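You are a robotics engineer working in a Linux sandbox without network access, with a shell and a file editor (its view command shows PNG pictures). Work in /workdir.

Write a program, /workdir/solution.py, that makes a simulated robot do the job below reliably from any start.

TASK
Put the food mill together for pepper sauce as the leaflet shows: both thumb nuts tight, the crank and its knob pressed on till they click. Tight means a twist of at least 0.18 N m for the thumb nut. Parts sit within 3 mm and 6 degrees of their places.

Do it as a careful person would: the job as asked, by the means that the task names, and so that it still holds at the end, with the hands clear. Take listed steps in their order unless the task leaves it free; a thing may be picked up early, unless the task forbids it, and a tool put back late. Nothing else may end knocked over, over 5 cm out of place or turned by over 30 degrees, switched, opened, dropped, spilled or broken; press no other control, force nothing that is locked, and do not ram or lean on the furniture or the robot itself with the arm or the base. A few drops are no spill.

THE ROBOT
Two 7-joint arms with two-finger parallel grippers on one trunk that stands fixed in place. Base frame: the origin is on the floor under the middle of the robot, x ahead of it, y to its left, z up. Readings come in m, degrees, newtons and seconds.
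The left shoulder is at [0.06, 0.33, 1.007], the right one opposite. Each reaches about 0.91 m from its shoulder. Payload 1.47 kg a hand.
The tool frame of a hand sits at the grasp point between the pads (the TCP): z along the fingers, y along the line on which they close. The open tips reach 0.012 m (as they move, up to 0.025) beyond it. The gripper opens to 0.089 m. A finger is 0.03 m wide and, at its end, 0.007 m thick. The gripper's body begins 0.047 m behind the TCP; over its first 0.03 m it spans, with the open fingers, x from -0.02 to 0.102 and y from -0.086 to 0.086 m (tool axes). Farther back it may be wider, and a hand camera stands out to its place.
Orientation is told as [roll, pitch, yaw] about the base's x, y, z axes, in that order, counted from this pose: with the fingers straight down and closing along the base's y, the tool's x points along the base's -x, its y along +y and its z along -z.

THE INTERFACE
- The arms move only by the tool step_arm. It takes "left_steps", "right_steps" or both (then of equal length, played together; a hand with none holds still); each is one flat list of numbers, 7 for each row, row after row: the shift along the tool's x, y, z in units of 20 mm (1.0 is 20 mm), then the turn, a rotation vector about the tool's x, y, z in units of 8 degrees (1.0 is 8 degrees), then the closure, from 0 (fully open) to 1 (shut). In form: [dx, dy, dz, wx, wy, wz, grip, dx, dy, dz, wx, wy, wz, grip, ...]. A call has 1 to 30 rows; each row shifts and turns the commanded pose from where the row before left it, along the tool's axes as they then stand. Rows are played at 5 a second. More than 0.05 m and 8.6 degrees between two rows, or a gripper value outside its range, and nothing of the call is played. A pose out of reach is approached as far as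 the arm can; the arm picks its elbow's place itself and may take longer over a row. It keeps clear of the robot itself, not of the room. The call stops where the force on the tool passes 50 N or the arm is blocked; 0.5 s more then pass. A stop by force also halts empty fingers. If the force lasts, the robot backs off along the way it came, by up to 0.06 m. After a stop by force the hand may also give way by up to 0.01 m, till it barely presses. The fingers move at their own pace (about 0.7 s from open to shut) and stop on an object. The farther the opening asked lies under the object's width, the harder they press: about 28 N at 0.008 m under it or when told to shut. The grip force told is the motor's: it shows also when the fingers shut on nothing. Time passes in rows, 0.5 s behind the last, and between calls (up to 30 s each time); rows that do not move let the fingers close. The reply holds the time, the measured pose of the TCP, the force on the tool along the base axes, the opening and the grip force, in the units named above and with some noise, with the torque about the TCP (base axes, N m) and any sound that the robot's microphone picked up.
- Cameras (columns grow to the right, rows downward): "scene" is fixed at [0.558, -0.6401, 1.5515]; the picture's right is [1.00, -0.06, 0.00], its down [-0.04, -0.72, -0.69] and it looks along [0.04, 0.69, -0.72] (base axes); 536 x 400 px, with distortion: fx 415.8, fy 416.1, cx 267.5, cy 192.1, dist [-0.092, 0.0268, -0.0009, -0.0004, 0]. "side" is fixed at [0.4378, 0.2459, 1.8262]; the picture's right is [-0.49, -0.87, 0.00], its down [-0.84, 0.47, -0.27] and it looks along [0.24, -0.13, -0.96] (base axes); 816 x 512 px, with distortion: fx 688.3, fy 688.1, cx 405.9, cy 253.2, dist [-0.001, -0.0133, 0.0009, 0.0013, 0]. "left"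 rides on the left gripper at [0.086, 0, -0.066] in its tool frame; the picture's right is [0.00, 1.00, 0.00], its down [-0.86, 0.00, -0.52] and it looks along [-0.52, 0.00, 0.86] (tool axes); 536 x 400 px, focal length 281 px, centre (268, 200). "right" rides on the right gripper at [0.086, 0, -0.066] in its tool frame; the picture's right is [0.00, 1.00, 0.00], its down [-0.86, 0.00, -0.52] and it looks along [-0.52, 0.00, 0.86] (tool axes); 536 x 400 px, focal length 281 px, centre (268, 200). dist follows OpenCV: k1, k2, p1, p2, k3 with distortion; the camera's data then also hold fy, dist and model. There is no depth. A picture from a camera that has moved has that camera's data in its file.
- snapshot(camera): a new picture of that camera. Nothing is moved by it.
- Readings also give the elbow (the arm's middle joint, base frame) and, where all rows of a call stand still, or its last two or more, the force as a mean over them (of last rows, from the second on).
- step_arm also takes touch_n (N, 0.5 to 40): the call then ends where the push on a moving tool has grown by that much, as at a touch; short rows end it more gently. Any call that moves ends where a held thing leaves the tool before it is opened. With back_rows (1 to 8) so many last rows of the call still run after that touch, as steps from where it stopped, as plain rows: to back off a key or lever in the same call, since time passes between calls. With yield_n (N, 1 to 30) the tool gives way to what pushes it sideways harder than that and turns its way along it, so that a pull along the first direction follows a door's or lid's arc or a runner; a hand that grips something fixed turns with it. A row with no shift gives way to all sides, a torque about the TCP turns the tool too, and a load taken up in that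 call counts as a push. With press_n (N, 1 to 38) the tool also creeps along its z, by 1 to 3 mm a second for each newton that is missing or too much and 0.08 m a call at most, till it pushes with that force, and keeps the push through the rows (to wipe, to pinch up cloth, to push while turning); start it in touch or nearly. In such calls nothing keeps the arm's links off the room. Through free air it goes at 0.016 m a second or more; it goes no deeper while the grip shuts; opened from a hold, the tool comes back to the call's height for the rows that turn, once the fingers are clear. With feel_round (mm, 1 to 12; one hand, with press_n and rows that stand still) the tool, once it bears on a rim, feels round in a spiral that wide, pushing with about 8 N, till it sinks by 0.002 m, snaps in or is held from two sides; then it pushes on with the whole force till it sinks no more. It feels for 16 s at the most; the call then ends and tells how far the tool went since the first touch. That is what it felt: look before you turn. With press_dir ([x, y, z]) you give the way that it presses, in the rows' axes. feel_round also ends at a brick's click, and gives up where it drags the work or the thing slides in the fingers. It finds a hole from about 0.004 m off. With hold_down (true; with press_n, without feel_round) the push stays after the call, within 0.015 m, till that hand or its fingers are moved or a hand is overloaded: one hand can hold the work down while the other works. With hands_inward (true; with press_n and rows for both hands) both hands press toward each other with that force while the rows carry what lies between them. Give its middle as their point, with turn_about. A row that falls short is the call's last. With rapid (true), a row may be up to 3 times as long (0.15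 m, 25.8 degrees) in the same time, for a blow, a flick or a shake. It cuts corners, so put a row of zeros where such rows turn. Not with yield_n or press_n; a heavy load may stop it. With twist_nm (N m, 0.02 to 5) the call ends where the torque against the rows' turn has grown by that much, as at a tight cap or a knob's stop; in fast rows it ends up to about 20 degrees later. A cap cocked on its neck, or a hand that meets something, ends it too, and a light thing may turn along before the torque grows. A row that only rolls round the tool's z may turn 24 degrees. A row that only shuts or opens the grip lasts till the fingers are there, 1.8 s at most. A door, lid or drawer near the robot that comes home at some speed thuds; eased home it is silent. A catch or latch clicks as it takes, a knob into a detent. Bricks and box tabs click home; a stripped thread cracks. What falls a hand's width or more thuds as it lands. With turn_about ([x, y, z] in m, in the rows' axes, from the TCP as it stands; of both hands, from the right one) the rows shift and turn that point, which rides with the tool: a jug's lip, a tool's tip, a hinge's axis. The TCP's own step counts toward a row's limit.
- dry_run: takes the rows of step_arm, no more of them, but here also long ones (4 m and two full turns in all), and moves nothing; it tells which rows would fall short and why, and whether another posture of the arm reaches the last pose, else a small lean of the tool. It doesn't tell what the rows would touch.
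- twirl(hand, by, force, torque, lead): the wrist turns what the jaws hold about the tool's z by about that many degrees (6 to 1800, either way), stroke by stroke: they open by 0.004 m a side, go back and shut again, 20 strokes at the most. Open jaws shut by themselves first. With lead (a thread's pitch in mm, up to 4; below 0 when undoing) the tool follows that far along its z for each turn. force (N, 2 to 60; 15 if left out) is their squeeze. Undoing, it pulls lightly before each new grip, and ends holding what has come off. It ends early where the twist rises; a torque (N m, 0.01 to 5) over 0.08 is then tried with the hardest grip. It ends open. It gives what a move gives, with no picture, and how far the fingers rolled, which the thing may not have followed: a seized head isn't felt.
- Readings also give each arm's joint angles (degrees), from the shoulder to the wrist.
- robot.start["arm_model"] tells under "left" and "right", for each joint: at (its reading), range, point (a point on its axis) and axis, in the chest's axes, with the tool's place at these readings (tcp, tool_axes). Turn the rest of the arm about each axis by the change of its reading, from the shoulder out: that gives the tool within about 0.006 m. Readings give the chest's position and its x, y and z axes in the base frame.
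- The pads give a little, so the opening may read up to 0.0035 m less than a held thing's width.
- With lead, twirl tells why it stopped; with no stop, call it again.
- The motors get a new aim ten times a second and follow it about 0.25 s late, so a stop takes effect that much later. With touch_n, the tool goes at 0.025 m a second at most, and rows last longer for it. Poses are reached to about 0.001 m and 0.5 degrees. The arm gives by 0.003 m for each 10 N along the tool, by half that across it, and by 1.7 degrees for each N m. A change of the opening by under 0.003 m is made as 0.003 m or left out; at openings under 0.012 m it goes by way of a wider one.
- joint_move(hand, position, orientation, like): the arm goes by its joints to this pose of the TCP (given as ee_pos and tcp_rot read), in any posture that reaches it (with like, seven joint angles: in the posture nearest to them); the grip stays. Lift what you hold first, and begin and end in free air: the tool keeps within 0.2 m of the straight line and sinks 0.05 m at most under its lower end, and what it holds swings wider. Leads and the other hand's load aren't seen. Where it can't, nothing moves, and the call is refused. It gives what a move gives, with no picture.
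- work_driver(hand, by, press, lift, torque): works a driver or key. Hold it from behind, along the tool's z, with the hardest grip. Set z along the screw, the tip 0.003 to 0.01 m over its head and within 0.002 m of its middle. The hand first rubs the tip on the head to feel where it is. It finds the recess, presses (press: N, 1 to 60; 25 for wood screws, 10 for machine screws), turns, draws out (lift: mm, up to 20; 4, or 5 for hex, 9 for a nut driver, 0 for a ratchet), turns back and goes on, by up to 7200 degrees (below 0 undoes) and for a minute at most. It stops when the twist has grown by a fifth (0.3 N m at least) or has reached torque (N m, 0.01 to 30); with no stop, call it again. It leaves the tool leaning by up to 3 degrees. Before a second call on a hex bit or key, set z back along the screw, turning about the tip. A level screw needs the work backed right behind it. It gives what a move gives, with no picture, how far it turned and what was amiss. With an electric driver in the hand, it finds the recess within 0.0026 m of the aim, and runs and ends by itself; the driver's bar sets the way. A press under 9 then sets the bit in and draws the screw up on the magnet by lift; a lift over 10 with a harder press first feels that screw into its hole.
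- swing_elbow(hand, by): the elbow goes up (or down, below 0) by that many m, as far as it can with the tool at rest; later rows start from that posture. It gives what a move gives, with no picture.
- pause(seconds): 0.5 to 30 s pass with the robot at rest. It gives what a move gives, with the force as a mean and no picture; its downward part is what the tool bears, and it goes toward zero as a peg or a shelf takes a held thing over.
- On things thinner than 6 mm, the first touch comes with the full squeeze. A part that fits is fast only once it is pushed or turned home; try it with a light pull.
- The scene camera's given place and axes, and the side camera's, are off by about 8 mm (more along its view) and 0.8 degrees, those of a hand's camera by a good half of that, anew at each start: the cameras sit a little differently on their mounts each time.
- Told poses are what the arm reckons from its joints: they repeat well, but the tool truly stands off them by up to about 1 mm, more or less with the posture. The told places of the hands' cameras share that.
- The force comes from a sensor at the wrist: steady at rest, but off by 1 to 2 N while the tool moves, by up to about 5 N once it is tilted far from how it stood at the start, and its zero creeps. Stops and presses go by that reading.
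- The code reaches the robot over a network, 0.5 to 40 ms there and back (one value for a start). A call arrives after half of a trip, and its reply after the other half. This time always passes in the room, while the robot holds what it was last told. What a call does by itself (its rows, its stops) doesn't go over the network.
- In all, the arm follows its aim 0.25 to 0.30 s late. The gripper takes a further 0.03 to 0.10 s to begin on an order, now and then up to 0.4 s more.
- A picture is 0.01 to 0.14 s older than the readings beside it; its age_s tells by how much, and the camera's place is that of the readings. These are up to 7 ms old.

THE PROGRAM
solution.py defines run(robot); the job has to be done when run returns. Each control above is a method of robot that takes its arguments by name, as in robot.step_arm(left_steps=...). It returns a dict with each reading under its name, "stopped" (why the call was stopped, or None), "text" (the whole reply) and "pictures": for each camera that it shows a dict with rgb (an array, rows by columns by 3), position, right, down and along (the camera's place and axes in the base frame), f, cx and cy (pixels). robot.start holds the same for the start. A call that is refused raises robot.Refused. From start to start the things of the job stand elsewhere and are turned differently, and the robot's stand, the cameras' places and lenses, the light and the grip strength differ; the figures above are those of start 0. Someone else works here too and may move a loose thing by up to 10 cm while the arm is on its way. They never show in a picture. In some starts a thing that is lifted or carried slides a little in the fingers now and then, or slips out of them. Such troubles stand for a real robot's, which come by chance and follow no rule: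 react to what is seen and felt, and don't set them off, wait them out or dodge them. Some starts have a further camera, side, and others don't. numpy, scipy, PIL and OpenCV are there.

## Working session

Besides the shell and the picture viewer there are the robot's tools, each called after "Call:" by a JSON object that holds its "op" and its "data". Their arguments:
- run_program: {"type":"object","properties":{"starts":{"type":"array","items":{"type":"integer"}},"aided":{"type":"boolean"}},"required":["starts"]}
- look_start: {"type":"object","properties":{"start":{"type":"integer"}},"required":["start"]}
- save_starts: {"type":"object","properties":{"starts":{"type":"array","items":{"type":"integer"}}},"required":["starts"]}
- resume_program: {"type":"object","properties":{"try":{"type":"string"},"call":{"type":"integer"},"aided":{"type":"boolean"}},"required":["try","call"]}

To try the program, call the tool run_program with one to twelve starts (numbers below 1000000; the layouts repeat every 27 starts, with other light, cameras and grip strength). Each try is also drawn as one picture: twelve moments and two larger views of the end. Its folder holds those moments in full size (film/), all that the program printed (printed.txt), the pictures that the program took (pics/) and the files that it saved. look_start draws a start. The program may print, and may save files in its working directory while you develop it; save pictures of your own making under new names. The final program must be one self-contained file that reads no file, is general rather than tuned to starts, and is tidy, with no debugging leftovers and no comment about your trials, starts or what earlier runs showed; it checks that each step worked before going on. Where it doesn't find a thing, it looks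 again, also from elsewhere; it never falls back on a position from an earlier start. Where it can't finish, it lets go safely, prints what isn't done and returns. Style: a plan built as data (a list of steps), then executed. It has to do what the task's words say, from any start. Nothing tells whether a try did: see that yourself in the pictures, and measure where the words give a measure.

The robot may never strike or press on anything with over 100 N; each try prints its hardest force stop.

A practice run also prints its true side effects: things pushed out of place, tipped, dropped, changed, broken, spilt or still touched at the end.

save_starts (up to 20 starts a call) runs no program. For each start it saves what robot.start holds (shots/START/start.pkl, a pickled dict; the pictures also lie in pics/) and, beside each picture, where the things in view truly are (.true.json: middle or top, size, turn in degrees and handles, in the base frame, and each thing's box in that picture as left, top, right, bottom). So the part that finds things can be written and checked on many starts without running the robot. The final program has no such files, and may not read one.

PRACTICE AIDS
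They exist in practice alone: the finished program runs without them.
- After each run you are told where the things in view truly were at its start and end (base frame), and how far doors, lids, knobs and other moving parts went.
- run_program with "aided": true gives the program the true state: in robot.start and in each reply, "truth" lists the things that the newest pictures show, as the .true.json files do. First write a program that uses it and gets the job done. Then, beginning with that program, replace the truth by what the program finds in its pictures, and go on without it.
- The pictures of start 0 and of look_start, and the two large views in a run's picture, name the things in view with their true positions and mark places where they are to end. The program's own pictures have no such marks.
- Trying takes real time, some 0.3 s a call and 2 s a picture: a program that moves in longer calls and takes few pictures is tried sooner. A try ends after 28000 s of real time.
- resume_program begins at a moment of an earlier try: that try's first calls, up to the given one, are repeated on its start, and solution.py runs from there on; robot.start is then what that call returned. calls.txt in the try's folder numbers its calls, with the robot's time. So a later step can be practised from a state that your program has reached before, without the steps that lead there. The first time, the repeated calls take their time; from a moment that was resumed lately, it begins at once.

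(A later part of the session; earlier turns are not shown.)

```bash
cd /workdir && wc -l src/*.py dev/*.py && cat dev/build.sh
```

```text
   300 src/a_geom.py
   174 src/b_vision.py
   146 src/c_arm.py
   211 src/d_scene.py
   202 src/e_grips.py
   461 src/f_job.py
    77 dev/ba.py
    52 dev/base.py
    74 dev/dbg.py
    23 dev/drop.py
    26 dev/e1.py
    22 dev/e2.py
    10 dev/e3.py
    23 dev/ev.py
    36 dev/gripstat.py
    33 dev/kin.py
    12 dev/lay.py
    14 dev/m0.py
    29 dev/m1.py
    36 dev/models.py
    14 dev/mont.py
    11 dev/show.py
  1504 dev/sol.py
     8 dev/sub.py
     9 dev/t1.py
    30 dev/t2.py
    37 dev/t3.py
    23 dev/t4.py
    30 dev/t5.py
    25 dev/util.py
    65 dev/vis.py
    82 dev/x.py
  3799 total
#!/bin/bash
cd /workdir; python3 - <<'P'
import glob
open('dev/sol.py','w').write('\n\n'.join(open(f).read().rstrip('\n')+'\n' for f in sorted(glob.glob('src/*.py'))))
P
cat dev/sol.py "$@" > solution.py
```

```bash
cd /workdir && cat src/a_geom.py src/b_vision.py
```

```text
"""Put the food mill together: sieve disc, paddle, sleeve, cross bar, thumb nuts, crank, knob.

The parts are found by fitting their outlines to the edges in the hand cameras' pictures.
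Lengths are in m and angles in degrees, except that shapes are drawn in mm.
"""
import itertools
from dataclasses import dataclass, replace
from functools import lru_cache

import cv2
import numpy as np
from numpy.linalg import inv, norm
from scipy.ndimage import maximum_filter1d
from scipy.spatial.transform import Rotation

MM = 1e-3
UP = np.array([0.0, 0.0, 1.0])


# ---------------------------------------------------------------- geometry

def unit(v):
    return v / np.maximum(norm(v, axis=-1, keepdims=True), 1e-12)


def wrap(angle, period=360.0):
    return (angle + period / 2) % period - period / 2


def heading(v):
    return np.degrees(np.arctan2(v[1], v[0]))


def shift(p):
    pose = np.eye(4)
    pose[:3, 3] = p
    return pose


def spin(rotvec):
    pose = np.eye(4)
    pose[:3, :3] = cv2.Rodrigues(np.radians(np.asarray(rotvec, float)))[0]
    return pose


def yaw(angle):
    return spin(UP * angle)


def raised(pose, height):
    return shift(UP * height) @ pose


def about(point, motion):
    """The motion, carried out round a point rather than round the origin."""
    return shift(point) @ motion @ shift(-np.asarray(point))


def apply(pose, points):
    return np.asarray(points) @ pose[:3, :3].T + pose[:3, 3]


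def rotvec(pose):
    return Rotation.from_matrix(pose[:3, :3]).as_rotvec(degrees=True)


def lean(pose):
    """Angle between a pose's z axis and the vertical."""
    return np.degrees(np.arccos(np.clip(pose[2, 2], -1, 1)))


def apart(a, b):
    return norm(a[:3, 3] - b[:3, 3])


def angle_between(a, b):
    return norm(rotvec(inv(a) @ b))


def lattice(*spans):
    """All points of a grid, each axis given as (first, last, step)."""
    axes = [np.arange(first, last + step / 2, step) for first, last, step in spans]
    return np.stack(np.meshgrid(*axes), -1).reshape(-1, len(spans))


def between(a, b, step, turn):
    """Poses on the straight way from a to b, at most step and turn apart; the last one is b."""
    w = rotvec(inv(a) @ b)
    n = int(max(apart(a, b) / step, norm(w) / turn)) + 1
    return [shift((b - a)[:3, 3] * i / n) @ a @ spin(w * i / n) for i in range(1, n + 1)]


# ---------------------------------------------------------------- shapes
# A solid is a stack of rings of points, in mm.

def lathe(profile, x=0.0, sides=32):
    a = np.arange(sides) * 2 * np.pi / sides
    return np.array([np.c_[x + r * np.cos(a), r * np.sin(a), np.full(sides, z)] for r, z in profile])


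def capped(rings):
    rings = np.array(rings, float)
    ends = np.broadcast_to(rings[[0, -1]].mean(1, keepdims=True), rings[:2].shape)
    return np.concatenate([ends[:1], rings, ends[1:]])


def box(x0, x1, y0, y1, z0, z1):
    return capped([[(x0, y0, z), (x1, y0, z), (x1, y1, z), (x0, y1, z)] for z in (z0, z1)])


def peg(radius, z0, z1, bevel, x=0.0):
    return lathe([(0, z0), (radius, z0), (radius, z1 - bevel), (radius - bevel, z1), (0, z1)], x, 24)


def plate(half, y0, y1, z0, z1, corner):
    arc = np.radians([0, 30, 60, 90])
    side = [(half, z0)] + [(half + corner * (np.cos(a) - 1), z1 + corner * (np.sin(a) - 1)) for a in arc]
    outline = side + [(-x, z) for x, z in side[::-1]]
    return capped([[(x, y, z) for x, z in outline] for y in (y0, y1)])


class Shape:
    """Solids as one mesh, which tells the edges that show from a given eye point."""

    def __init__(self, *solids):
        self.solids = solids
        quads, edges, neighbours, count = [], [], [], 0
        for solid in solids:
            here = np.asarray(solid) * MM
            ahead = np.roll(here, -1, 1)
            grid = np.stack([here[:-1], ahead[:-1], ahead[1:], here[1:]], 2)
            q = grid.reshape(-1, 4, 3)
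            index = count + np.arange(len(q)).reshape(grid.shape[:2])
            count += len(q)
            quads.append(q if np.sum(self._area(q) * q.mean(1)) > 0 else q[:, ::-1])
            edges += [np.stack(pair, 2).reshape(-1, 2, 3)
                      for pair in ((here[1:-1], ahead[1:-1]), (here[:-1], here[1:]))]
            neighbours += [np.stack(pair, 2).reshape(-1, 2)
                           for pair in ((index[:-1], index[1:]), (index, np.roll(index, 1, 1)))]
        self.quads, self.edges, self.neighbours = map(np.concatenate, (quads, edges, neighbours))
        self.normals, self.middles = unit(self._area(self.quads)), self.quads.mean(1)
        self.sharp = self.normals[self.neighbours].prod(1).sum(1) < 0.8
        self.lengths = norm(self.edges[:, 1] - self.edges[:, 0], axis=1)
        self.corners = np.unique(self.quads.reshape(-1, 3), axis=0)

    @staticmethod
    def _area(quads):
        return np.cross(quads[:, 2] - quads[:, 0], quads[:, 3] - quads[:, 1]) / 2

    def _facing(self, eye):
        return np.sum(self.normals * (eye - self.middles), 1) > 0

    def outline(self, eye, spacing):
        """Evenly spaced points on the visible silhouettes and creases, with the edges' directions."""
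        facing = self._facing(eye)[self.neighbours]
        shown = np.flatnonzero((facing[:, 0] != facing[:, 1]) | (self.sharp & facing[:, 0]))
        run = np.cumsum(self.lengths[shown])
        at = np.arange(spacing / 2, run[-1], spacing)
        i = np.searchsorted(run, at)
        ends = self.edges[shown[i]]
        along = unit(ends[:, 1] - ends[:, 0])
        points = ends[:, 1] - along * (run[i] - at)[:, None]
        seen = ~self.hides(eye, points)
        return points[seen], along[seen]

    def hides(self, eye, points):
        """Which of the points lie behind this shape."""
        q = self.quads[self._facing(eye)] - eye
        triangles = np.concatenate([q[:, :3], q[:, [0, 2, 3]]])
        sides = np.cross(triangles[:, [1, 2, 0]], triangles[:, [2, 0, 1]])
        volume = np.sum(sides[:, 0] * triangles[:, 0], 1)
        real = np.abs(volume) > 1e-13
        sides = (sides[real] / volume[real, None, None]).astype(np.float32)
        a, b, c = (sides[:, k] @ (points - eye).T.astype(np.float32) for k in range(3))
        return np.any((a > -1e-5) & (b > -1e-5) & (c > -1e-5) & (a + b + c > 1.006), 0)

    @lru_cache(maxsize=None)
    def skin(self, spacing):
        """Points that cover the surface, about spacing apart."""
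        points = []
        for a, b, c, d in self.quads:
            u = np.linspace(0, 1, int(max(norm(b - a), norm(c - d)) / spacing) + 2)[:, None, None]
            v = np.linspace(0, 1, int(max(norm(d - a), norm(c - b)) / spacing) + 2)[None, :, None]
            points.append(((a + (b - a) * u) * (1 - v) + (d + (c - d) * u) * v).reshape(-1, 3))
        points = np.concatenate(points)
        return points[np.unique(np.round(points / spacing), axis=0, return_index=True)[1]]


STUD_X, EAR_Z, CRANK_PIN_X = 96.3, 130.8, 63.8


def bowl_shape():
    wall = lathe([(44, 57.3), (54.5, 57.3), (84, 129), (87.1, 129), (87.1, 129.8), (82.4, 129.8),
                  (52.3, 59.3), (44, 59.3), (44, 57.3)], sides=64)
    solids = [wall, box(-12.2, 12.2, 99.5, 183.6, 115, 126)]
    for side in (1, -1):
        solids += [box(side * 84.7, side * 110, -13, 13, 127.5, EAR_Z), peg(2.6, 129, 149.5, 1, side * STUD_X)]
    leg = capped([lathe([(3.4, z)], x, 12)[0] for x, z in ((100, 7), (88.2, 69), (73, 88))])
    foot = lathe([(0, 0), (5.7, 0), (7.7, 2.5), (7.7, 8.5), (5, 14), (0, 14)], 100, 12)
    return Shape(*solids, *(apply(yaw(a), s) for a in (45, 135, 225, 315) for s in (leg, foot)))


def paddle_shape():
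    section = np.array([(10, 0, 0), (47.9, 0, 0), (47.9, 0, 2), (10, 0, 2)])
    blades = [capped([apply(yaw(start + 84.3 * u), section + UP * 17.6 * u) for u in np.linspace(0, 1, 9)])
              for start in (0, 120, 240)]
    return Shape(lathe([(0, 0), (11, 0), (11, 45.3), (5, 45.3), (5, 116.5), (3.5, 118), (0, 118)], sides=24), *blades)


def bar_shape():
    holes = [lathe([(0, -0.01), (3.5, -0.01), (3.5, 9.81), (0, 9.81)], x, 24) for x in (STUD_X, -STUD_X)]
    boss = lathe([(5.7, 1), (12, 1), (12, 17), (5.7, 17), (5.7, 1)])
    return Shape(box(-109.8, 109.8, -12.9, 12.9, 0, 9.8), boss, *holes)


@dataclass(frozen=True)
class Kind:
    """What a part looks like and where it is gripped. Its origin is on its axis, at its foot."""
    shape: Shape
    width: float = 0.0              # across the place of the grip
    band: tuple = None              # heights over its foot between which it has that width
    low: float = 0.0                # height over its foot down to which the fingers go
    repeat: int = 0                 # turn after which it looks the same; 0 if it is round
    tint: tuple = None              # how its red, green and blue differ from grey
    tumbles: tuple = ()             # other ways to lie: how far it is tipped over, and toward which of its sides
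    azimuths: range = range(0, 360, 15)     # of the grip, round its axis
    offsets: tuple = (0.0,)                 # of the grip, along its x axis

    @property
    def height(self):
        return self.shape.corners[:, 2].max()

    def extent(self, pose):
        """Heights of its lowest and its highest point."""
        heights = apply(pose, self.shape.corners)[:, 2]
        return heights.min(), heights.max()

    def period(self, pose):
        """Turn about the vertical after which it looks the same; 0 if it always does."""
        return self.repeat if abs(pose[2, 2]) > 0.95 else 360

    def alike(self, pose):
        """Poses in which it looks the same as in this one."""
        return [pose @ yaw(turn) for turn in range(0, 360, self.repeat or 15)]


BOWL = Kind(bowl_shape(), width=0.026, band=(0.1275, 0.1308), low=0.11, repeat=360,
            azimuths=range(0, 360, 180), offsets=(-0.1085, 0.1085))
DISC = Kind(Shape(lathe([(0, 0), (50.9, 0), (50.9, 2.6), (0, 2.6)], sides=48), peg(5, 1, 23, 1.5)),
            width=0.010, band=(0.005, 0.0215), low=0.0055)
PADDLE = Kind(paddle_shape(), width=0.010, band=(0.050, 0.116), low=0.085, repeat=120, tumbles=((110, -5),))
SLEEVE = Kind(Shape(lathe([(6.5, 1.5), (8, 0), (10.5, 0), (10.5, 22), (6.5, 22), (6.5, 1.5)])),
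              width=0.021, band=(0, 0.022), low=0.004, tint=(-0.6, -0.2, 0.8), tumbles=((90, 0), (180, 0)))
BAR = Kind(bar_shape(), width=0.026, band=(0, 0.0098), low=0.002, repeat=180,
           azimuths=range(0, 360, 180), offsets=tuple(x * MM for x in range(-96, 97, 12)))
NUT = Kind(Shape(lathe([(3, 1.5), (4.5, 0), (7.5, 0), (7.5, 4.8), (13.15, 4.8), (13.15, 15.9), (3, 15.9), (3, 1.5)])),
           width=0.0265, band=(0.0048, 0.0159), low=0.003, tint=(0.55, 0.25, -0.8),
           tumbles=((38, 0), (90, 0), (180, 0)))
CRANK = Kind(Shape(peg(11.5, 0, 22.8, 1.5), box(8, 72.2, -6.3, 6.3, 0, 4.7), peg(4, 1, 22.6, 1, CRANK_PIN_X)),
             width=0.023, band=(0.0065, 0.0213), low=0.007, repeat=360, tumbles=((90, 86), (90, -86), (180, 0)))
KNOB = Kind(Shape(lathe([(0, 0), (12.4, 0), (12.4, 21.6), (14.4, 27), (12, 35.8), (3, 38.7), (0, 38.7)])),
            width=0.029, band=(0.025, 0.029), low=0.010, tint=(0.8, -0.35, -0.45), tumbles=((86, 0),))
BOWL_WITH_BAR = replace(BOWL, shape=Shape(*BOWL.shape.solids, *(solid + UP * EAR_Z for solid in BAR.shape.solids)))


def tip_reach(opening):
    """How far the finger tips lie beyond the TCP: their links swing forward as they shut."""
    return np.sqrt(0.055 ** 2 - (opening / 2 - 0.00894) ** 2) - 0.030


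@lru_cache(maxsize=None)
def finger_shape(opening):
    """Pads, backing plates and ribs of both fingers, in the tool frame."""
    y, z = opening / 2 / MM, tip_reach(opening) / MM
    plates = [(14.6, 0.1, 2.25, -37.8, -0.6, 2.45), (15.7, 2.25, 7.2, -39, 0.9, 3.7), (7.7, 6.2, 14.1, -38, -8.55, 3.3)]
    return Shape(*(plate(half, side * (y + y0), side * (y + y1), z + z0, z + z1, corner)
                   for side in (1, -1) for half, y0, y1, z0, z1, corner in plates))


def finger_cover(opening):
    """The fingers and their links with a margin: what lies behind this counts as hidden."""
    y, z = opening / 2 / MM, tip_reach(opening) / MM
    blocks = [(16.5, -0.8, 8.5, z - 60, z + 1.5), (10, 0, 15.5, z - 70, z - 8), (20, -3, 40, -80, z - 45)]
    return Shape(*(box(-half, half, side * (y + y0), side * (y + y1), z0, z1)
                   for side in (1, -1) for half, y0, y1, z0, z1 in blocks))


@lru_cache(maxsize=None)
def hand_skin(opening):
    """Points on the whole gripper, in the tool frame: fingers, knuckles, body and camera."""
    y, z, knuckle = opening / 2 / MM, tip_reach(opening) / MM, 54 + 0.4 * opening / MM
    pairs = [(15, y + 2, y + 7, z - 40, z - 0.5), (8, y + 7, y + 14, z - 40, z - 9),
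             (14, y + 2, y + 33, z - 70, z - 40), (14, 20, knuckle, -90, z - 58)]
    fingers = [box(-half, half, side * y0, side * y1, z0, z1) for side in (1, -1) for half, y0, y1, z0, z1 in pairs]
    body = [box(-28, 28, -51, 51, -95, -44), box(-38, 38, -49, 49, -185, -95),
            box(-57, -30, -20, 20, -123, -85), box(30, 110, -13, 13, -130, -64)]
    return np.concatenate([Shape(*fingers).skin(0.006), Shape(*body).skin(0.009)])


WRIST = Shape(box(-50, 50, -125, 125, -300, -185))
# ---------------------------------------------------------------- seeing

NOMINAL_MOUNT = shift([0.0865, 0, -0.0663]) @ spin([0, -31.14, 0]) @ yaw(90)
EDGE_BINS = 12


class View:
    """A hand camera's picture, with the tool's pose and the opening at which it was taken."""

    def __init__(self, picture, opening, mount):
        told = shift(picture["position"])
        told[:3, :3] = Rotation.from_matrix(np.transpose([picture[k] for k in ("right", "down", "along")])).as_matrix()
        self.tool = told @ inv(NOMINAL_MOUNT)
        self.camera = self.tool @ mount
        self.opening, self.fingers = opening, (finger_cover(opening), self.tool)
        self.focal, self.centre = picture["f"], np.array([picture["cx"], picture["cy"]]) - 0.5
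        self.image = cv2.GaussianBlur(np.asarray(picture["rgb"], np.float32), (0, 0), 0.6)
        self.size = np.array(self.image.shape[1::-1])
        self._edge_maps = {}

    def pixels(self, points):
        local = apply(inv(self.camera), points)
        return local[..., :2] / np.maximum(local[..., 2:], 1e-3) * self.focal + self.centre

    def shows(self, points, others=()):
        """Which points lie in the picture and are not hidden by others (shape, pose)."""
        uv = self.pixels(points)
        seen = np.all((uv > 4) & (uv < self.size - 5), axis=1)
        for shape, pose in others:
            if seen.any():
                back = inv(pose)
                seen[seen] = ~shape.hides(apply(back, self.camera[:3, 3]), apply(back, points[seen]))
        return seen

    def sample(self, uv):
        uv = uv.astype(np.float32)
        return cv2.remap(self.image, uv[..., 0], uv[..., 1], cv2.INTER_CUBIC, borderMode=cv2.BORDER_REPLICATE)

    def nearest_edges(self, uv, normals, reach):
        """For each pixel: the offset along its normal to the likeliest edge, and that edge's weight (0 to 1)."""
        offsets = np.arange(-reach - 1, reach + 1.01, 0.5)
        line = uv[:, None] + offsets[None, :, None] * normals[:, None]
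        sideways = (normals[:, ::-1] * [1, -1])[:, None]
        before, on, after = (self.sample(line + k * sideways) for k in (-1, 0, 1))
        profile = (before + on + after) / 3
        across = norm(profile[:, 2:] - profile[:, :-2], axis=2)
        along = norm(after - before, axis=2)[:, 2:-2] / 2
        a, b, c, offsets = across[:, :-2], across[:, 1:-1], across[:, 2:], offsets[2:-2]
        peak = (b >= a) & (b > c) & (b > 2 * along)
        best = np.argmax(peak * np.sqrt(b) * np.exp(-(offsets / reach) ** 2), 1)
        a, b, c, peak = (x[np.arange(len(best)), best] for x in (a, b, c, peak))
        fine = peak * 0.25 * (a - c) / np.minimum(a - 2 * b + c, -1e-6)
        return offsets[best] + fine, peak * np.clip((b - 4) / 8, 0, 1)

    def edge_map(self, tolerance):
        """By direction and pixel: how surely an edge of that direction lies within tolerance pixels."""
        if tolerance not in self._edge_maps:
            gx, gy = (cv2.Sobel(self.image, -1, *order, scale=1 / 8) for order in ((1, 0), (0, 1)))
            xx, yy, xy = (gx * gx).sum(2), (gy * gy).sum(2), (gx * gy).sum(2)
            strength = np.sqrt(xx + yy)
            sure = np.clip((strength - 4) / 8, 0, 1) * (strength > 0.7 * cv2.dilate(strength, np.ones((3, 3))))
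            direction = np.degrees(np.arctan2(2 * xy, xx - yy)) / 2 + 90
            disc = cv2.getStructuringElement(cv2.MORPH_ELLIPSE, (2 * tolerance + 1,) * 2)
            layers = [sure * (np.abs(wrap(direction - k * 180 / EDGE_BINS, 180)) < 16) for k in range(EDGE_BINS)]
            widened = [cv2.blur(cv2.dilate(layer, disc), (3, 3)) for layer in layers]
            self._edge_maps[tolerance] = np.array(widened, np.float16)
        return self._edge_maps[tolerance]

    def covered(self, things):
        """Mask of the pixels that these things (shape, pose) cover, and of the picture's border."""
        mask = np.ones(self.image.shape[:2], np.uint8)
        mask[1:-1, 1:-1] = 0
        for shape, pose in things:
            quads = apply(pose, shape.quads)
            in_front = ((quads - self.camera[:3, 3]) @ self.camera[:3, 2]).min(1) > 0.005
            for quad in np.round(self.pixels(quads[in_front])).astype(np.int32):
                cv2.fillConvexPoly(mask, quad, 1)
        return cv2.dilate(mask, np.ones((3, 3))) > 0

    def rate(self, points, directions, offsets, hidden, tolerance):
        """For each offset: the share of the outline, shifted by it, that meets edges of the right direction."""
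        edges, scores = self.edge_map(tolerance), np.zeros(len(offsets))
        alive = np.arange(len(offsets))
        for every in (max(len(points) // 12, 1), 1):
            placed = points[::every] + offsets[alive, None]
            uv = self.pixels(placed)
            d = self.pixels(placed + MM * directions[::every]) - uv
            layer = np.round(np.arctan2(d[..., 1], d[..., 0]) * EDGE_BINS / np.pi).astype(int) % EDGE_BINS
            u, v = np.moveaxis(np.clip(np.round(uv), 0, self.size - 1).astype(int), -1, 0)
            scores[alive] = np.where(hidden[v, u], 0.25, edges[layer, v, u]).mean(1, dtype=float)
            alive = alive[scores[alive] >= min(0.4, 0.7 * scores.max())]
        return scores

    def has_tint(self, points, tint):
        """Whether a fair share of these points differ from the picture's colour in the way given."""
        colours = self.sample(self.pixels(points)[None])[0] / np.median(self.image[::8, ::8], (0, 1))
        chroma = colours / np.maximum(colours.mean(1, keepdims=True), 1e-6) - 1
        return np.mean((norm(chroma, axis=1) > 0.12) & (unit(chroma) @ unit(np.array(tint)) > 0.85)) > 0.3


@dataclass
class Match:
    pose: np.ndarray = None
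    quality: float = 0.0    # share of the visible outline that lies on edges
    shown: float = 0.0      # share of the outline that is visible
    length: float = 0.0     # of the visible outline

    @property
    def support(self):
        """By how much more of the outline lies on edges than off them."""
        return (2 * self.quality - 1) * self.length


def fit(shape, pose, view, slack, others=(), reaches=(4, 3, 2, 1.5), axes=np.eye(4)):
    """Move a shape from pose until its outline lies on the picture's edges.

    slack is how far it is expected to move: mm along, then degrees about, the x, y and z of axes.
    """
    slack = np.asarray(slack, float)
    free, basis, state, start = slack > 0, axes[:3, :3], np.zeros(6), pose
    stiffness = np.diag(1 / slack[free] ** 2)
    for reach in reaches:
        eye = apply(inv(pose), view.camera[:3, 3])
        spacing = 3 * norm(eye - shape.middles.mean(0)) / view.focal
        points, directions = shape.outline(eye, spacing)
        points, directions = apply(pose, points), directions @ pose[:3, :3].T
        margin = np.cross(directions, points - view.camera[:3, 3]) * 2 / view.focal
        seen = view.shows(np.r_[points + margin, points - margin], others).reshape(2, -1).all(0)
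        if seen.sum() < 8:
            return Match(pose)
        points, directions = points[seen], directions[seen]
        uv = view.pixels(points)
        normals = unit(view.pixels(points + 0.1 * MM * directions) - uv)[:, ::-1] * [1, -1]
        gaps, weights = view.nearest_edges(uv, normals, reach)
        moves = [MM * axis for axis in basis.T] + [np.radians(np.cross(axis, points - pose[:3, 3])) for axis in basis.T]
        slopes = np.stack([100 * np.sum((view.pixels(points + move / 100) - uv) * normals, 1) for move in moves], 1)
        slopes, step = slopes[:, free], np.zeros(free.sum())
        for scale in np.geomspace(1.5 * reach, reach / 2.5, 5):
            weighted = slopes.T * weights / (1 + ((gaps - slopes @ step) / scale) ** 2) ** 2
            step = np.linalg.solve(weighted @ slopes + stiffness, weighted @ gaps - stiffness @ state[free])
        state[free] += step
        pose = shift(basis @ state[:3] * MM) @ about(start[:3, 3], spin(basis @ state[3:])) @ start
    return Match(pose, np.mean(weights * (np.abs(gaps - slopes @ step) < 1)), seen.mean(), seen.sum() * spacing)


def camera_mount(view):
    """Where the camera truly sits on the tool, told by where the fingers show in its picture."""
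    fingers = finger_shape(view.opening)
    points, directions = fingers.outline(apply(inv(view.tool), view.camera[:3, 3]), 4 * MM)
    offsets = lattice((-14, 14, 1), (-14, 14, 1), (-27, 27, 1.5)) * MM @ view.camera[:3, :3].T
    scores = view.rate(apply(view.tool, points), directions @ view.tool[:3, :3].T, offsets, view.covered([]), 2)
    matches = [fit(fingers, shift(offsets[i]) @ view.tool, view, (9, 9, 9, 1, 1, 1), reaches=(4, 3, 2, 2, 1.5, 1.5))
               for i in np.argsort(-scores)[:6]]
    best = max(matches, key=lambda match: match.quality)
    return Match(inv(best.pose) @ view.camera, best.quality)


def search(shape, rests, places, view, others, count, spacing):
    """The likeliest poses of a shape that lies in one of rests (poses at the origin) at one of places.

    spacing is that of the points on its outline; poses that differ by less count as one.
    """
    hidden, found = view.covered(others), []
    for rest in rests:
        points, directions = shape.outline(apply(inv(rest), view.camera[:3, 3] - places.mean(0)), spacing)
        scores = view.rate(apply(rest, points), directions @ rest[:3, :3].T, places, hidden, 3)
        found += [(scores[i], shift(places[i]) @ rest) for i in np.argsort(-scores)[:40] if scores[i] > 0.3]
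    picked = []
    for _, pose in sorted(found, key=lambda item: -item[0]):
        if len(picked) == count:
            break
        if all(apart(pose, other) > 2 * spacing or angle_between(pose, other) > 20 for other in picked):
            picked.append(pose)
    return picked
```

```bash
cd /workdir && cat src/c_arm.py src/d_scene.py
```

```text
# ---------------------------------------------------------------- moving

FULL_OPENING = 0.0888
TOOL_AT_ZERO = np.diag([-1.0, 1, -1, 1])
ELBOW_UP = [0, 10, 0, 100, 0, 60, 0]
UPPER_ARM, FOREARM, WRIST_OFFSET, WRIST_TO_TCP = 0.2977, 0.3511, 0.076, 0.2468


class Trouble(Exception):
    """Something didn't go as it should."""


class DeadEnd(Trouble):
    """Trouble that another attempt won't mend."""


def attitude(azimuth, tilt):
    """Fingers down and leaning toward azimuth by tilt, with the camera on that side."""
    return yaw(azimuth) @ spin([0, -tilt, 0]) @ np.diag([1.0, -1, -1, 1])


def tilt_of(tool):
    return np.degrees(np.arctan2(tool[2, 0], -tool[2, 2]))


class Arm:
    """One arm with its gripper and camera, and the part that it holds."""

    def __init__(self, robot, side):
        self.robot, self.side = robot, side
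        self.shoulder = np.add(robot.start["chest position"], robot.start["arm_model"][side]["point"][0])
        self.home = shift(self.shoulder * [1, 1.25, 1] + [0.44, 0, 0.03]) @ attitude(0, 10)
        self.mount = None
        self.closure = 0.0
        self.load, self.load_in_tool = None, None
        self._read(robot.start)
        self.aim = self.pose

    @property
    def pace(self):
        """Length of a row in free air."""
        return 0.02 if self.load else 0.035

    def _read(self, reply):
        pose = shift(reply[f"{self.side}_ee_pos"])
        pose[:3, :3] = Rotation.from_euler("xyz", reply[f"{self.side}_tcp_rot"], degrees=True).as_matrix()
        self.pose = pose @ TOOL_AT_ZERO
        self.opening = reply[f"{self.side}_width"]
        self.force = np.array(reply[f"{self.side}_wrist_force"])
        self.twist = reply[f"{self.side}_moment"][2]
        self.stopped = reply["stopped"]
        heard = " ".join(line for line in reply["text"].splitlines() if line.startswith("heard"))
        self.heard_click = "snap" in heard or "click" in heard
        if self.stopped:
            self.aim = self.pose
        if self.load:
            self._check_load()

    def _check_load(self):
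        part = self.load
        part.pose = self.pose @ self.load_in_tool
        if self.opening < 0.7 * part.kind.width:
            self.load = None
            part.lose()
            raise Trouble(f"the {part.name} slipped out of the fingers")

    def strain(self, pose):
        """How awkward a pose of the tool is for this arm; infinite if it is out of reach."""
        x, y, z = (self.shoulder - pose[:3, 3]) @ pose[:3, :3]
        out, up = np.hypot(x, y) - WRIST_OFFSET, -z - WRIST_TO_TCP
        stretch, roll = np.hypot(out, up), abs(heading([-x, y]))
        if not 0.2 < stretch < UPPER_ARM + FOREARM - 0.004 or roll > 135:
            return np.inf
        to_elbow = np.degrees(np.arccos((FOREARM ** 2 + stretch ** 2 - UPPER_ARM ** 2) / (2 * FOREARM * stretch)))
        if heading([up, out]) - to_elbow < 25:      # the wrist would straighten and flip over
            return np.inf
        return (roll / 70) ** 2 + max(stretch - 0.615, 0) / 0.015

    def within_reach(self, place, azimuth, tilt):
        """The tool's pose at a place, with the tilt nearest to the given one that the arm can take there."""
        changes = sorted(range(-60, 61, 3), key=abs)
        poses = (shift(place) @ attitude(azimuth, tilt + change) for change in changes)
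        return next((pose for pose in poses if self.strain(pose) < np.inf), shift(place) @ attitude(azimuth, tilt))

    def bulk(self):
        """Points on the gripper and its load, in the tool frame."""
        if not self.load:
            return hand_skin(0.0)
        return np.r_[hand_skin(self.load.kind.width), apply(self.load_in_tool, self.load.kind.shape.skin(0.003))]

    def unfold(self):
        """Go to the home pose by the joints, elbow up."""
        angles = Rotation.from_matrix((self.home @ TOOL_AT_ZERO)[:3, :3]).as_euler("xyz", degrees=True)
        self._read(self.robot.joint_move(hand=self.side, position=self.home[:3, 3].tolist(),
                                         orientation=angles.tolist(), like=ELBOW_UP))
        self.aim = self.pose

    def follow(self, poses, **options):
        """Play one row for each pose, going on from the last aim. Tells whether the call was stopped."""
        rows = []
        for pose in poses:
            step = inv(self.aim) @ pose
            move, turn = np.round(step[:3, 3], 4), np.round(rotvec(step), 2)
            self.aim = self.aim @ shift(move) @ spin(turn)
            rows.append([*(move / 0.02), *(turn / 8), self.closure])
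        for first in range(0, len(rows), 30):
            steps = {f"{self.side}_steps": np.ravel(rows[first:first + 30]).tolist()}
            self._read(self.robot.step_arm(**steps, **options))
            if self.stopped:
                return True
        return False

    def move(self, *goals, within=0.002):
        """Go through free air by way of these poses, and make sure of the last one."""
        for _ in range(3):
            self.aim = self.pose
            way = [pose for a, b in zip((self.pose, *goals), goals) for pose in between(a, b, self.pace, 8)]
            if self.follow(way + [goals[-1]]):
                raise Trouble(f"the {self.side} arm was stopped: {self.stopped}")
            goals = goals[-1:]
            if apart(self.pose, goals[0]) < within and angle_between(self.pose, goals[0]) < 1:
                return
        if apart(self.pose, goals[0]) > 0.005 or angle_between(self.pose, goals[0]) > 3:
            raise Trouble(f"the {self.side} arm doesn't reach its aim")

    def feel(self, *goals, force):
        """Go slowly by way of these poses until something pushes back. Tells whether it did."""
        self.aim = self.pose
        way = [pose for a, b in zip((self.pose, *goals), goals) for pose in between(a, b, 0.004, 2)]
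        return self.follow(way, touch_n=force)

    def set_opening(self, opening):
        closure = float(np.clip(1 - opening / FULL_OPENING, 0, 1))
        if closure != self.closure:
            self.closure = closure
            self.follow([self.aim])

    def look(self):
        """Take a picture. The first one also tells how the camera sits on the tool."""
        picture = self.robot.snapshot(camera=self.side)["pictures"][self.side]
        if self.mount is None:
            mount = camera_mount(View(picture, self.opening, NOMINAL_MOUNT))
            if mount.quality < 0.4:
                raise Trouble(f"the {self.side} camera doesn't show its fingers clearly")
            self.mount = mount.pose
        return View(picture, self.opening, self.mount)
# ---------------------------------------------------------------- where the parts are

TABLE = 0.74
AREA_X, AREA_Y = (0.50, 0.92), (-0.45, 0.53)    # the mill's share of the table
TABLE_Y = (-0.80, 0.80)
CLUTTER = 0.09                  # height allowed for other people's things beside that share
FOUND, TRACKED = 0.55, 0.4      # least quality of a match: anywhere on the table, and where it is expected


@dataclass(eq=False)
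class Part:
    name: str
    kind: Kind
    pose: np.ndarray = None     # None while its place isn't known
    fitted: bool = False        # it belongs to the mill and moves with the bowl
    sunk: float = 0.0           # how far it has been screwed or pressed down
    clicked: bool = False
    strayed: bool = False       # it may lie anywhere, and any way up
    last_seen: tuple = (np.mean(AREA_X), np.mean(AREA_Y))

    def sink(self, depth):
        self.pose, self.sunk = raised(self.pose, self.sunk - depth), depth

    def lose(self):
        self.last_seen, self.pose, self.fitted, self.strayed = tuple(self.pose[:2, 3]), None, False, True


def on_table(kind, pose):
    return raised(pose, TABLE - kind.extent(pose)[0])


def settled(kind, pose):
    """The pose into which a part falls when it is let go on the table in this one."""
    rest = min([0, *(tipped for tipped, _ in kind.tumbles)], key=lambda tipped: abs(tipped - lean(pose)))
    fall = spin(unit(np.cross(UP, pose[:3, 2])) * (rest - lean(pose)))
    return on_table(kind, about(apply(pose, UP * kind.height / 2), fall) @ pose)


class Relief:
    """The heights of some parts over the table, widened sideways by a margin."""
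    CELL = 0.002
    CORNER, SIZE = np.array([0.2, -0.9]), np.array([500, 900])

    def __init__(self, parts, margin, clutter=CLUTTER):
        heights = np.full(self.SIZE, TABLE + clutter, np.float32)
        heights[:, slice(*self._cells(np.c_[AREA_X, AREA_Y])[1])] = TABLE
        for part in parts:
            points = apply(part.pose, part.kind.shape.skin(0.003))
            np.maximum.at(heights, self._cells(points), points[:, 2])
        across = 2 * round(margin / self.CELL) + 1
        self.heights = cv2.dilate(heights, cv2.getStructuringElement(cv2.MORPH_ELLIPSE, (across, across)))

    def _cells(self, points):
        return tuple(np.clip((points[:, :2] - self.CORNER) / self.CELL, 0, self.SIZE - 1).astype(int).T)

    def clearance(self, points):
        """How far the points could sink before one of them meets something; below 0 if one has."""
        return np.min(points[:, 2] - self.heights[self._cells(points)])


class Scene:
    """The parts, and what the pictures tell of their poses."""

    def __init__(self, kinds):
        self.parts = {name: Part(name, kind) for name, kind in kinds.items()}
        self.bowl = self.parts["bowl"]
        self.bowl.fitted = True

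    def known(self, but=None):
        return [part for part in self.parts.values() if part.pose is not None and part is not but]

    def top(self, but=None):
        """Height of the highest thing on the table."""
        return max([TABLE + BOWL.height, *(part.kind.extent(part.pose)[1] for part in self.known(but))])

    def others(self, part, view):
        return [view.fingers] + [(other.kind.shape, other.pose) for other in self.known(but=part)]

    def share_shown(self, part, view):
        """How much of a part's outline a picture shows if the part is where it is thought to be."""
        points, _ = part.kind.shape.outline(apply(inv(part.pose), view.camera[:3, 3]), 3 * MM)
        return view.shows(apply(part.pose, points), self.others(part, view)).mean()

    def _could_be(self, part, view, pose):
        """Whether what lies at a pose has the part's colour, and isn't its twin."""
        if any(other.kind is part.kind and apart(other.pose, pose) < 0.02 for other in self.known(but=part)):
            return False
        if part.kind.tint is None:
            return True
        points = apply(pose, part.kind.shape.skin(0.003))
        points = points[view.shows(points, self.others(part, view))]
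        return len(points) > 0 and view.has_tint(points, part.kind.tint)

    def _near(self, part, view, guess, turns, slack, axes=np.eye(4)):
        """The best match near a guess, shifted along the x and y of axes and turned about their z."""
        shape, others = part.kind.shape, self.others(part, view)
        step = 2 * apart(guess, view.camera) / view.focal
        places = guess[:3, 3] + lattice((-0.012, 0.012, step), (-0.012, 0.012, step), (0, 0, 1)) @ axes[:3, :3].T
        rests = [spin(axes[:3, 2] * turn) @ shift(-guess[:3, 3]) @ guess for turn in turns]
        spacing = np.ptp(shape.corners, axis=0).max() / 60 + MM
        guesses = [guess, *search(shape, rests, places, view, [view.fingers], 2, spacing)]
        matches = [fit(shape, pose, view, slack, others, axes=axes) for pose in guesses]
        return max((match for match in matches if match.shown > 0.1), default=Match(),
                   key=lambda match: match.quality + 0.07 * (match is matches[0]))

    def _level(self, part, view, guess, span):
        """The best match near a guess and at its height, turned by up to span either way."""
        turning = part.kind.period(guess) > 0
        turns = np.arange(-span, span + 1, 3) if turning else [0]
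        return self._near(part, view, guess, turns, (5, 5, 0.2, 0, 0, 5 * turning))

    def _anywhere(self, part, views):
        """The best match on all the table that these pictures show."""
        kind, finds = part.kind, []
        size = np.ptp(kind.shape.corners, axis=0).max()
        for view, (tipped, side) in itertools.product(views, [(0, 0), *(kind.tumbles if part.strayed else ())]):
            lying = raised(on_table(kind, spin([0, tipped, 0]) @ yaw(-side)), -TABLE)
            period, others = kind.period(lying), self.others(part, view)
            step = 3.3 * (view.camera[2, 3] - TABLE) / view.focal
            places = lattice((*AREA_X, step), (*(TABLE_Y if part.strayed else AREA_Y), step), (TABLE, TABLE, 1))
            rests = [yaw(turn) @ lying for turn in np.arange(0, max(period, 1), min(0.9 / size, 15))]
            for guess in search(kind.shape, rests, places[view.shows(places)], view, others, 6, size / 12):
                match = fit(kind.shape, guess, view, (8, 8, 0.2, 0, 0, 8 * (period > 0)), others)
                if match.shown > 0.5 and self._could_be(part, view, match.pose):
                    finds.append((match, view))
        if not finds:
            return Match()
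        match, view = max(finds, key=lambda find: find[0].support)
        return self._level(part, view, match.pose, kind.repeat / 2 or 9)

    @staticmethod
    def _accept(part, match, least):
        if match.quality >= least:
            part.pose = match.pose
        return match.quality >= least

    def spot(self, part, views):
        """Search the whole table for a part. Tells whether it was found."""
        return self._accept(part, self._anywhere(part, views), FOUND)

    def spot_fitted(self, part, view, seat):
        """Search for a part at its seat. Tells whether it was found."""
        match = self._level(part, view, seat, part.kind.repeat / 2)
        part.fitted = (match.quality > 0 and apart(match.pose, seat) < 0.004
                       and self._could_be(part, view, match.pose) and self._accept(part, match, FOUND))
        return part.fitted

    def track_loose(self, part, view):
        """Correct the pose of a part on the table. Tells whether it is still about there."""
        match = self._level(part, view, part.pose, part.kind.repeat / 2 or 24)
        if part.strayed:
            other = self._anywhere(part, [view])
            if other.quality >= FOUND and other.support > 1.1 * match.support:
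                match = other
                match.pose = min(part.kind.alike(other.pose), key=lambda pose: angle_between(pose, part.pose))
        return self._accept(part, match, TRACKED)

    def review(self, view):
        """Follow up the loose parts that a picture should show, and that have been moved."""
        for part in self.known():
            if not part.fitted and self.share_shown(part, view) > 0.8:
                if self._level(part, view, part.pose, 3).quality < TRACKED:
                    self.spot(part, [view])

    def track_fitted(self, part, view):
        """Correct the pose of a part on the mill. Tells whether it shows there."""
        match = self._level(part, view, part.pose, 9)
        return match.quality > 0 and apart(match.pose, part.pose) < 0.007 and self._accept(part, match, TRACKED)

    def track_held(self, arm, view):
        """Correct how a part lies in the fingers, where it can slide and swing between the pads."""
        part, axes = arm.load, np.eye(4)
        guess = view.tool @ arm.load_in_tool
        across = unit(np.cross(view.tool[:3, 1], guess[:3, 2]))
        axes[:3, :3] = np.c_[np.cross(across, view.tool[:3, 1]), across, view.tool[:3, 1]]
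        match = self._near(part, view, guess, range(-9, 10, 3), (3, 3, 0.3, 2 * (part.kind.repeat > 0), 0, 2), axes)
        if not self._accept(part, match, TRACKED):
            raise Trouble(f"the {part.name} doesn't show between the fingers")
        arm.load_in_tool = inv(arm.pose) @ part.pose

    def move_mill(self, pose):
        """Give the bowl a new pose, along with all that is fitted to it."""
        motion = pose @ inv(self.bowl.pose)
        for part in self.known():
            if part.fitted:
                part.pose = motion @ part.pose

    def _bare_mill(self):
        """A scene of the bowl alone; the bar, once it is on, counts as a piece of it."""
        bare = Scene({"bowl": BOWL_WITH_BAR if self.parts["cross bar"].fitted else BOWL})
        bare.bowl.pose = on_table(BOWL, self.bowl.pose)
        return bare

    def track_mill(self, view):
        """Correct the pose of the bowl and of all that is fitted to it. False if the picture shows that it is gone."""
        scene = self._bare_mill()
        scene.parts.update({p.name: p for p in self.known(but=self.bowl) if not (p.fitted and p.kind is BAR)})
        if scene.share_shown(scene.bowl, view) < 0.15:
            return True
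        match = scene._level(scene.bowl, view, scene.bowl.pose, 6)
        if match.quality >= TRACKED:
            self.move_mill(match.pose)
        return match.quality >= TRACKED

    def spot_mill(self, view):
        """Search the whole table for the bowl with all that is fitted to it. Tells whether it was found."""
        scene = self._bare_mill()
        found = scene.spot(scene.bowl, [view])
        if found:
            self.move_mill(scene.bowl.pose)
        return found
```

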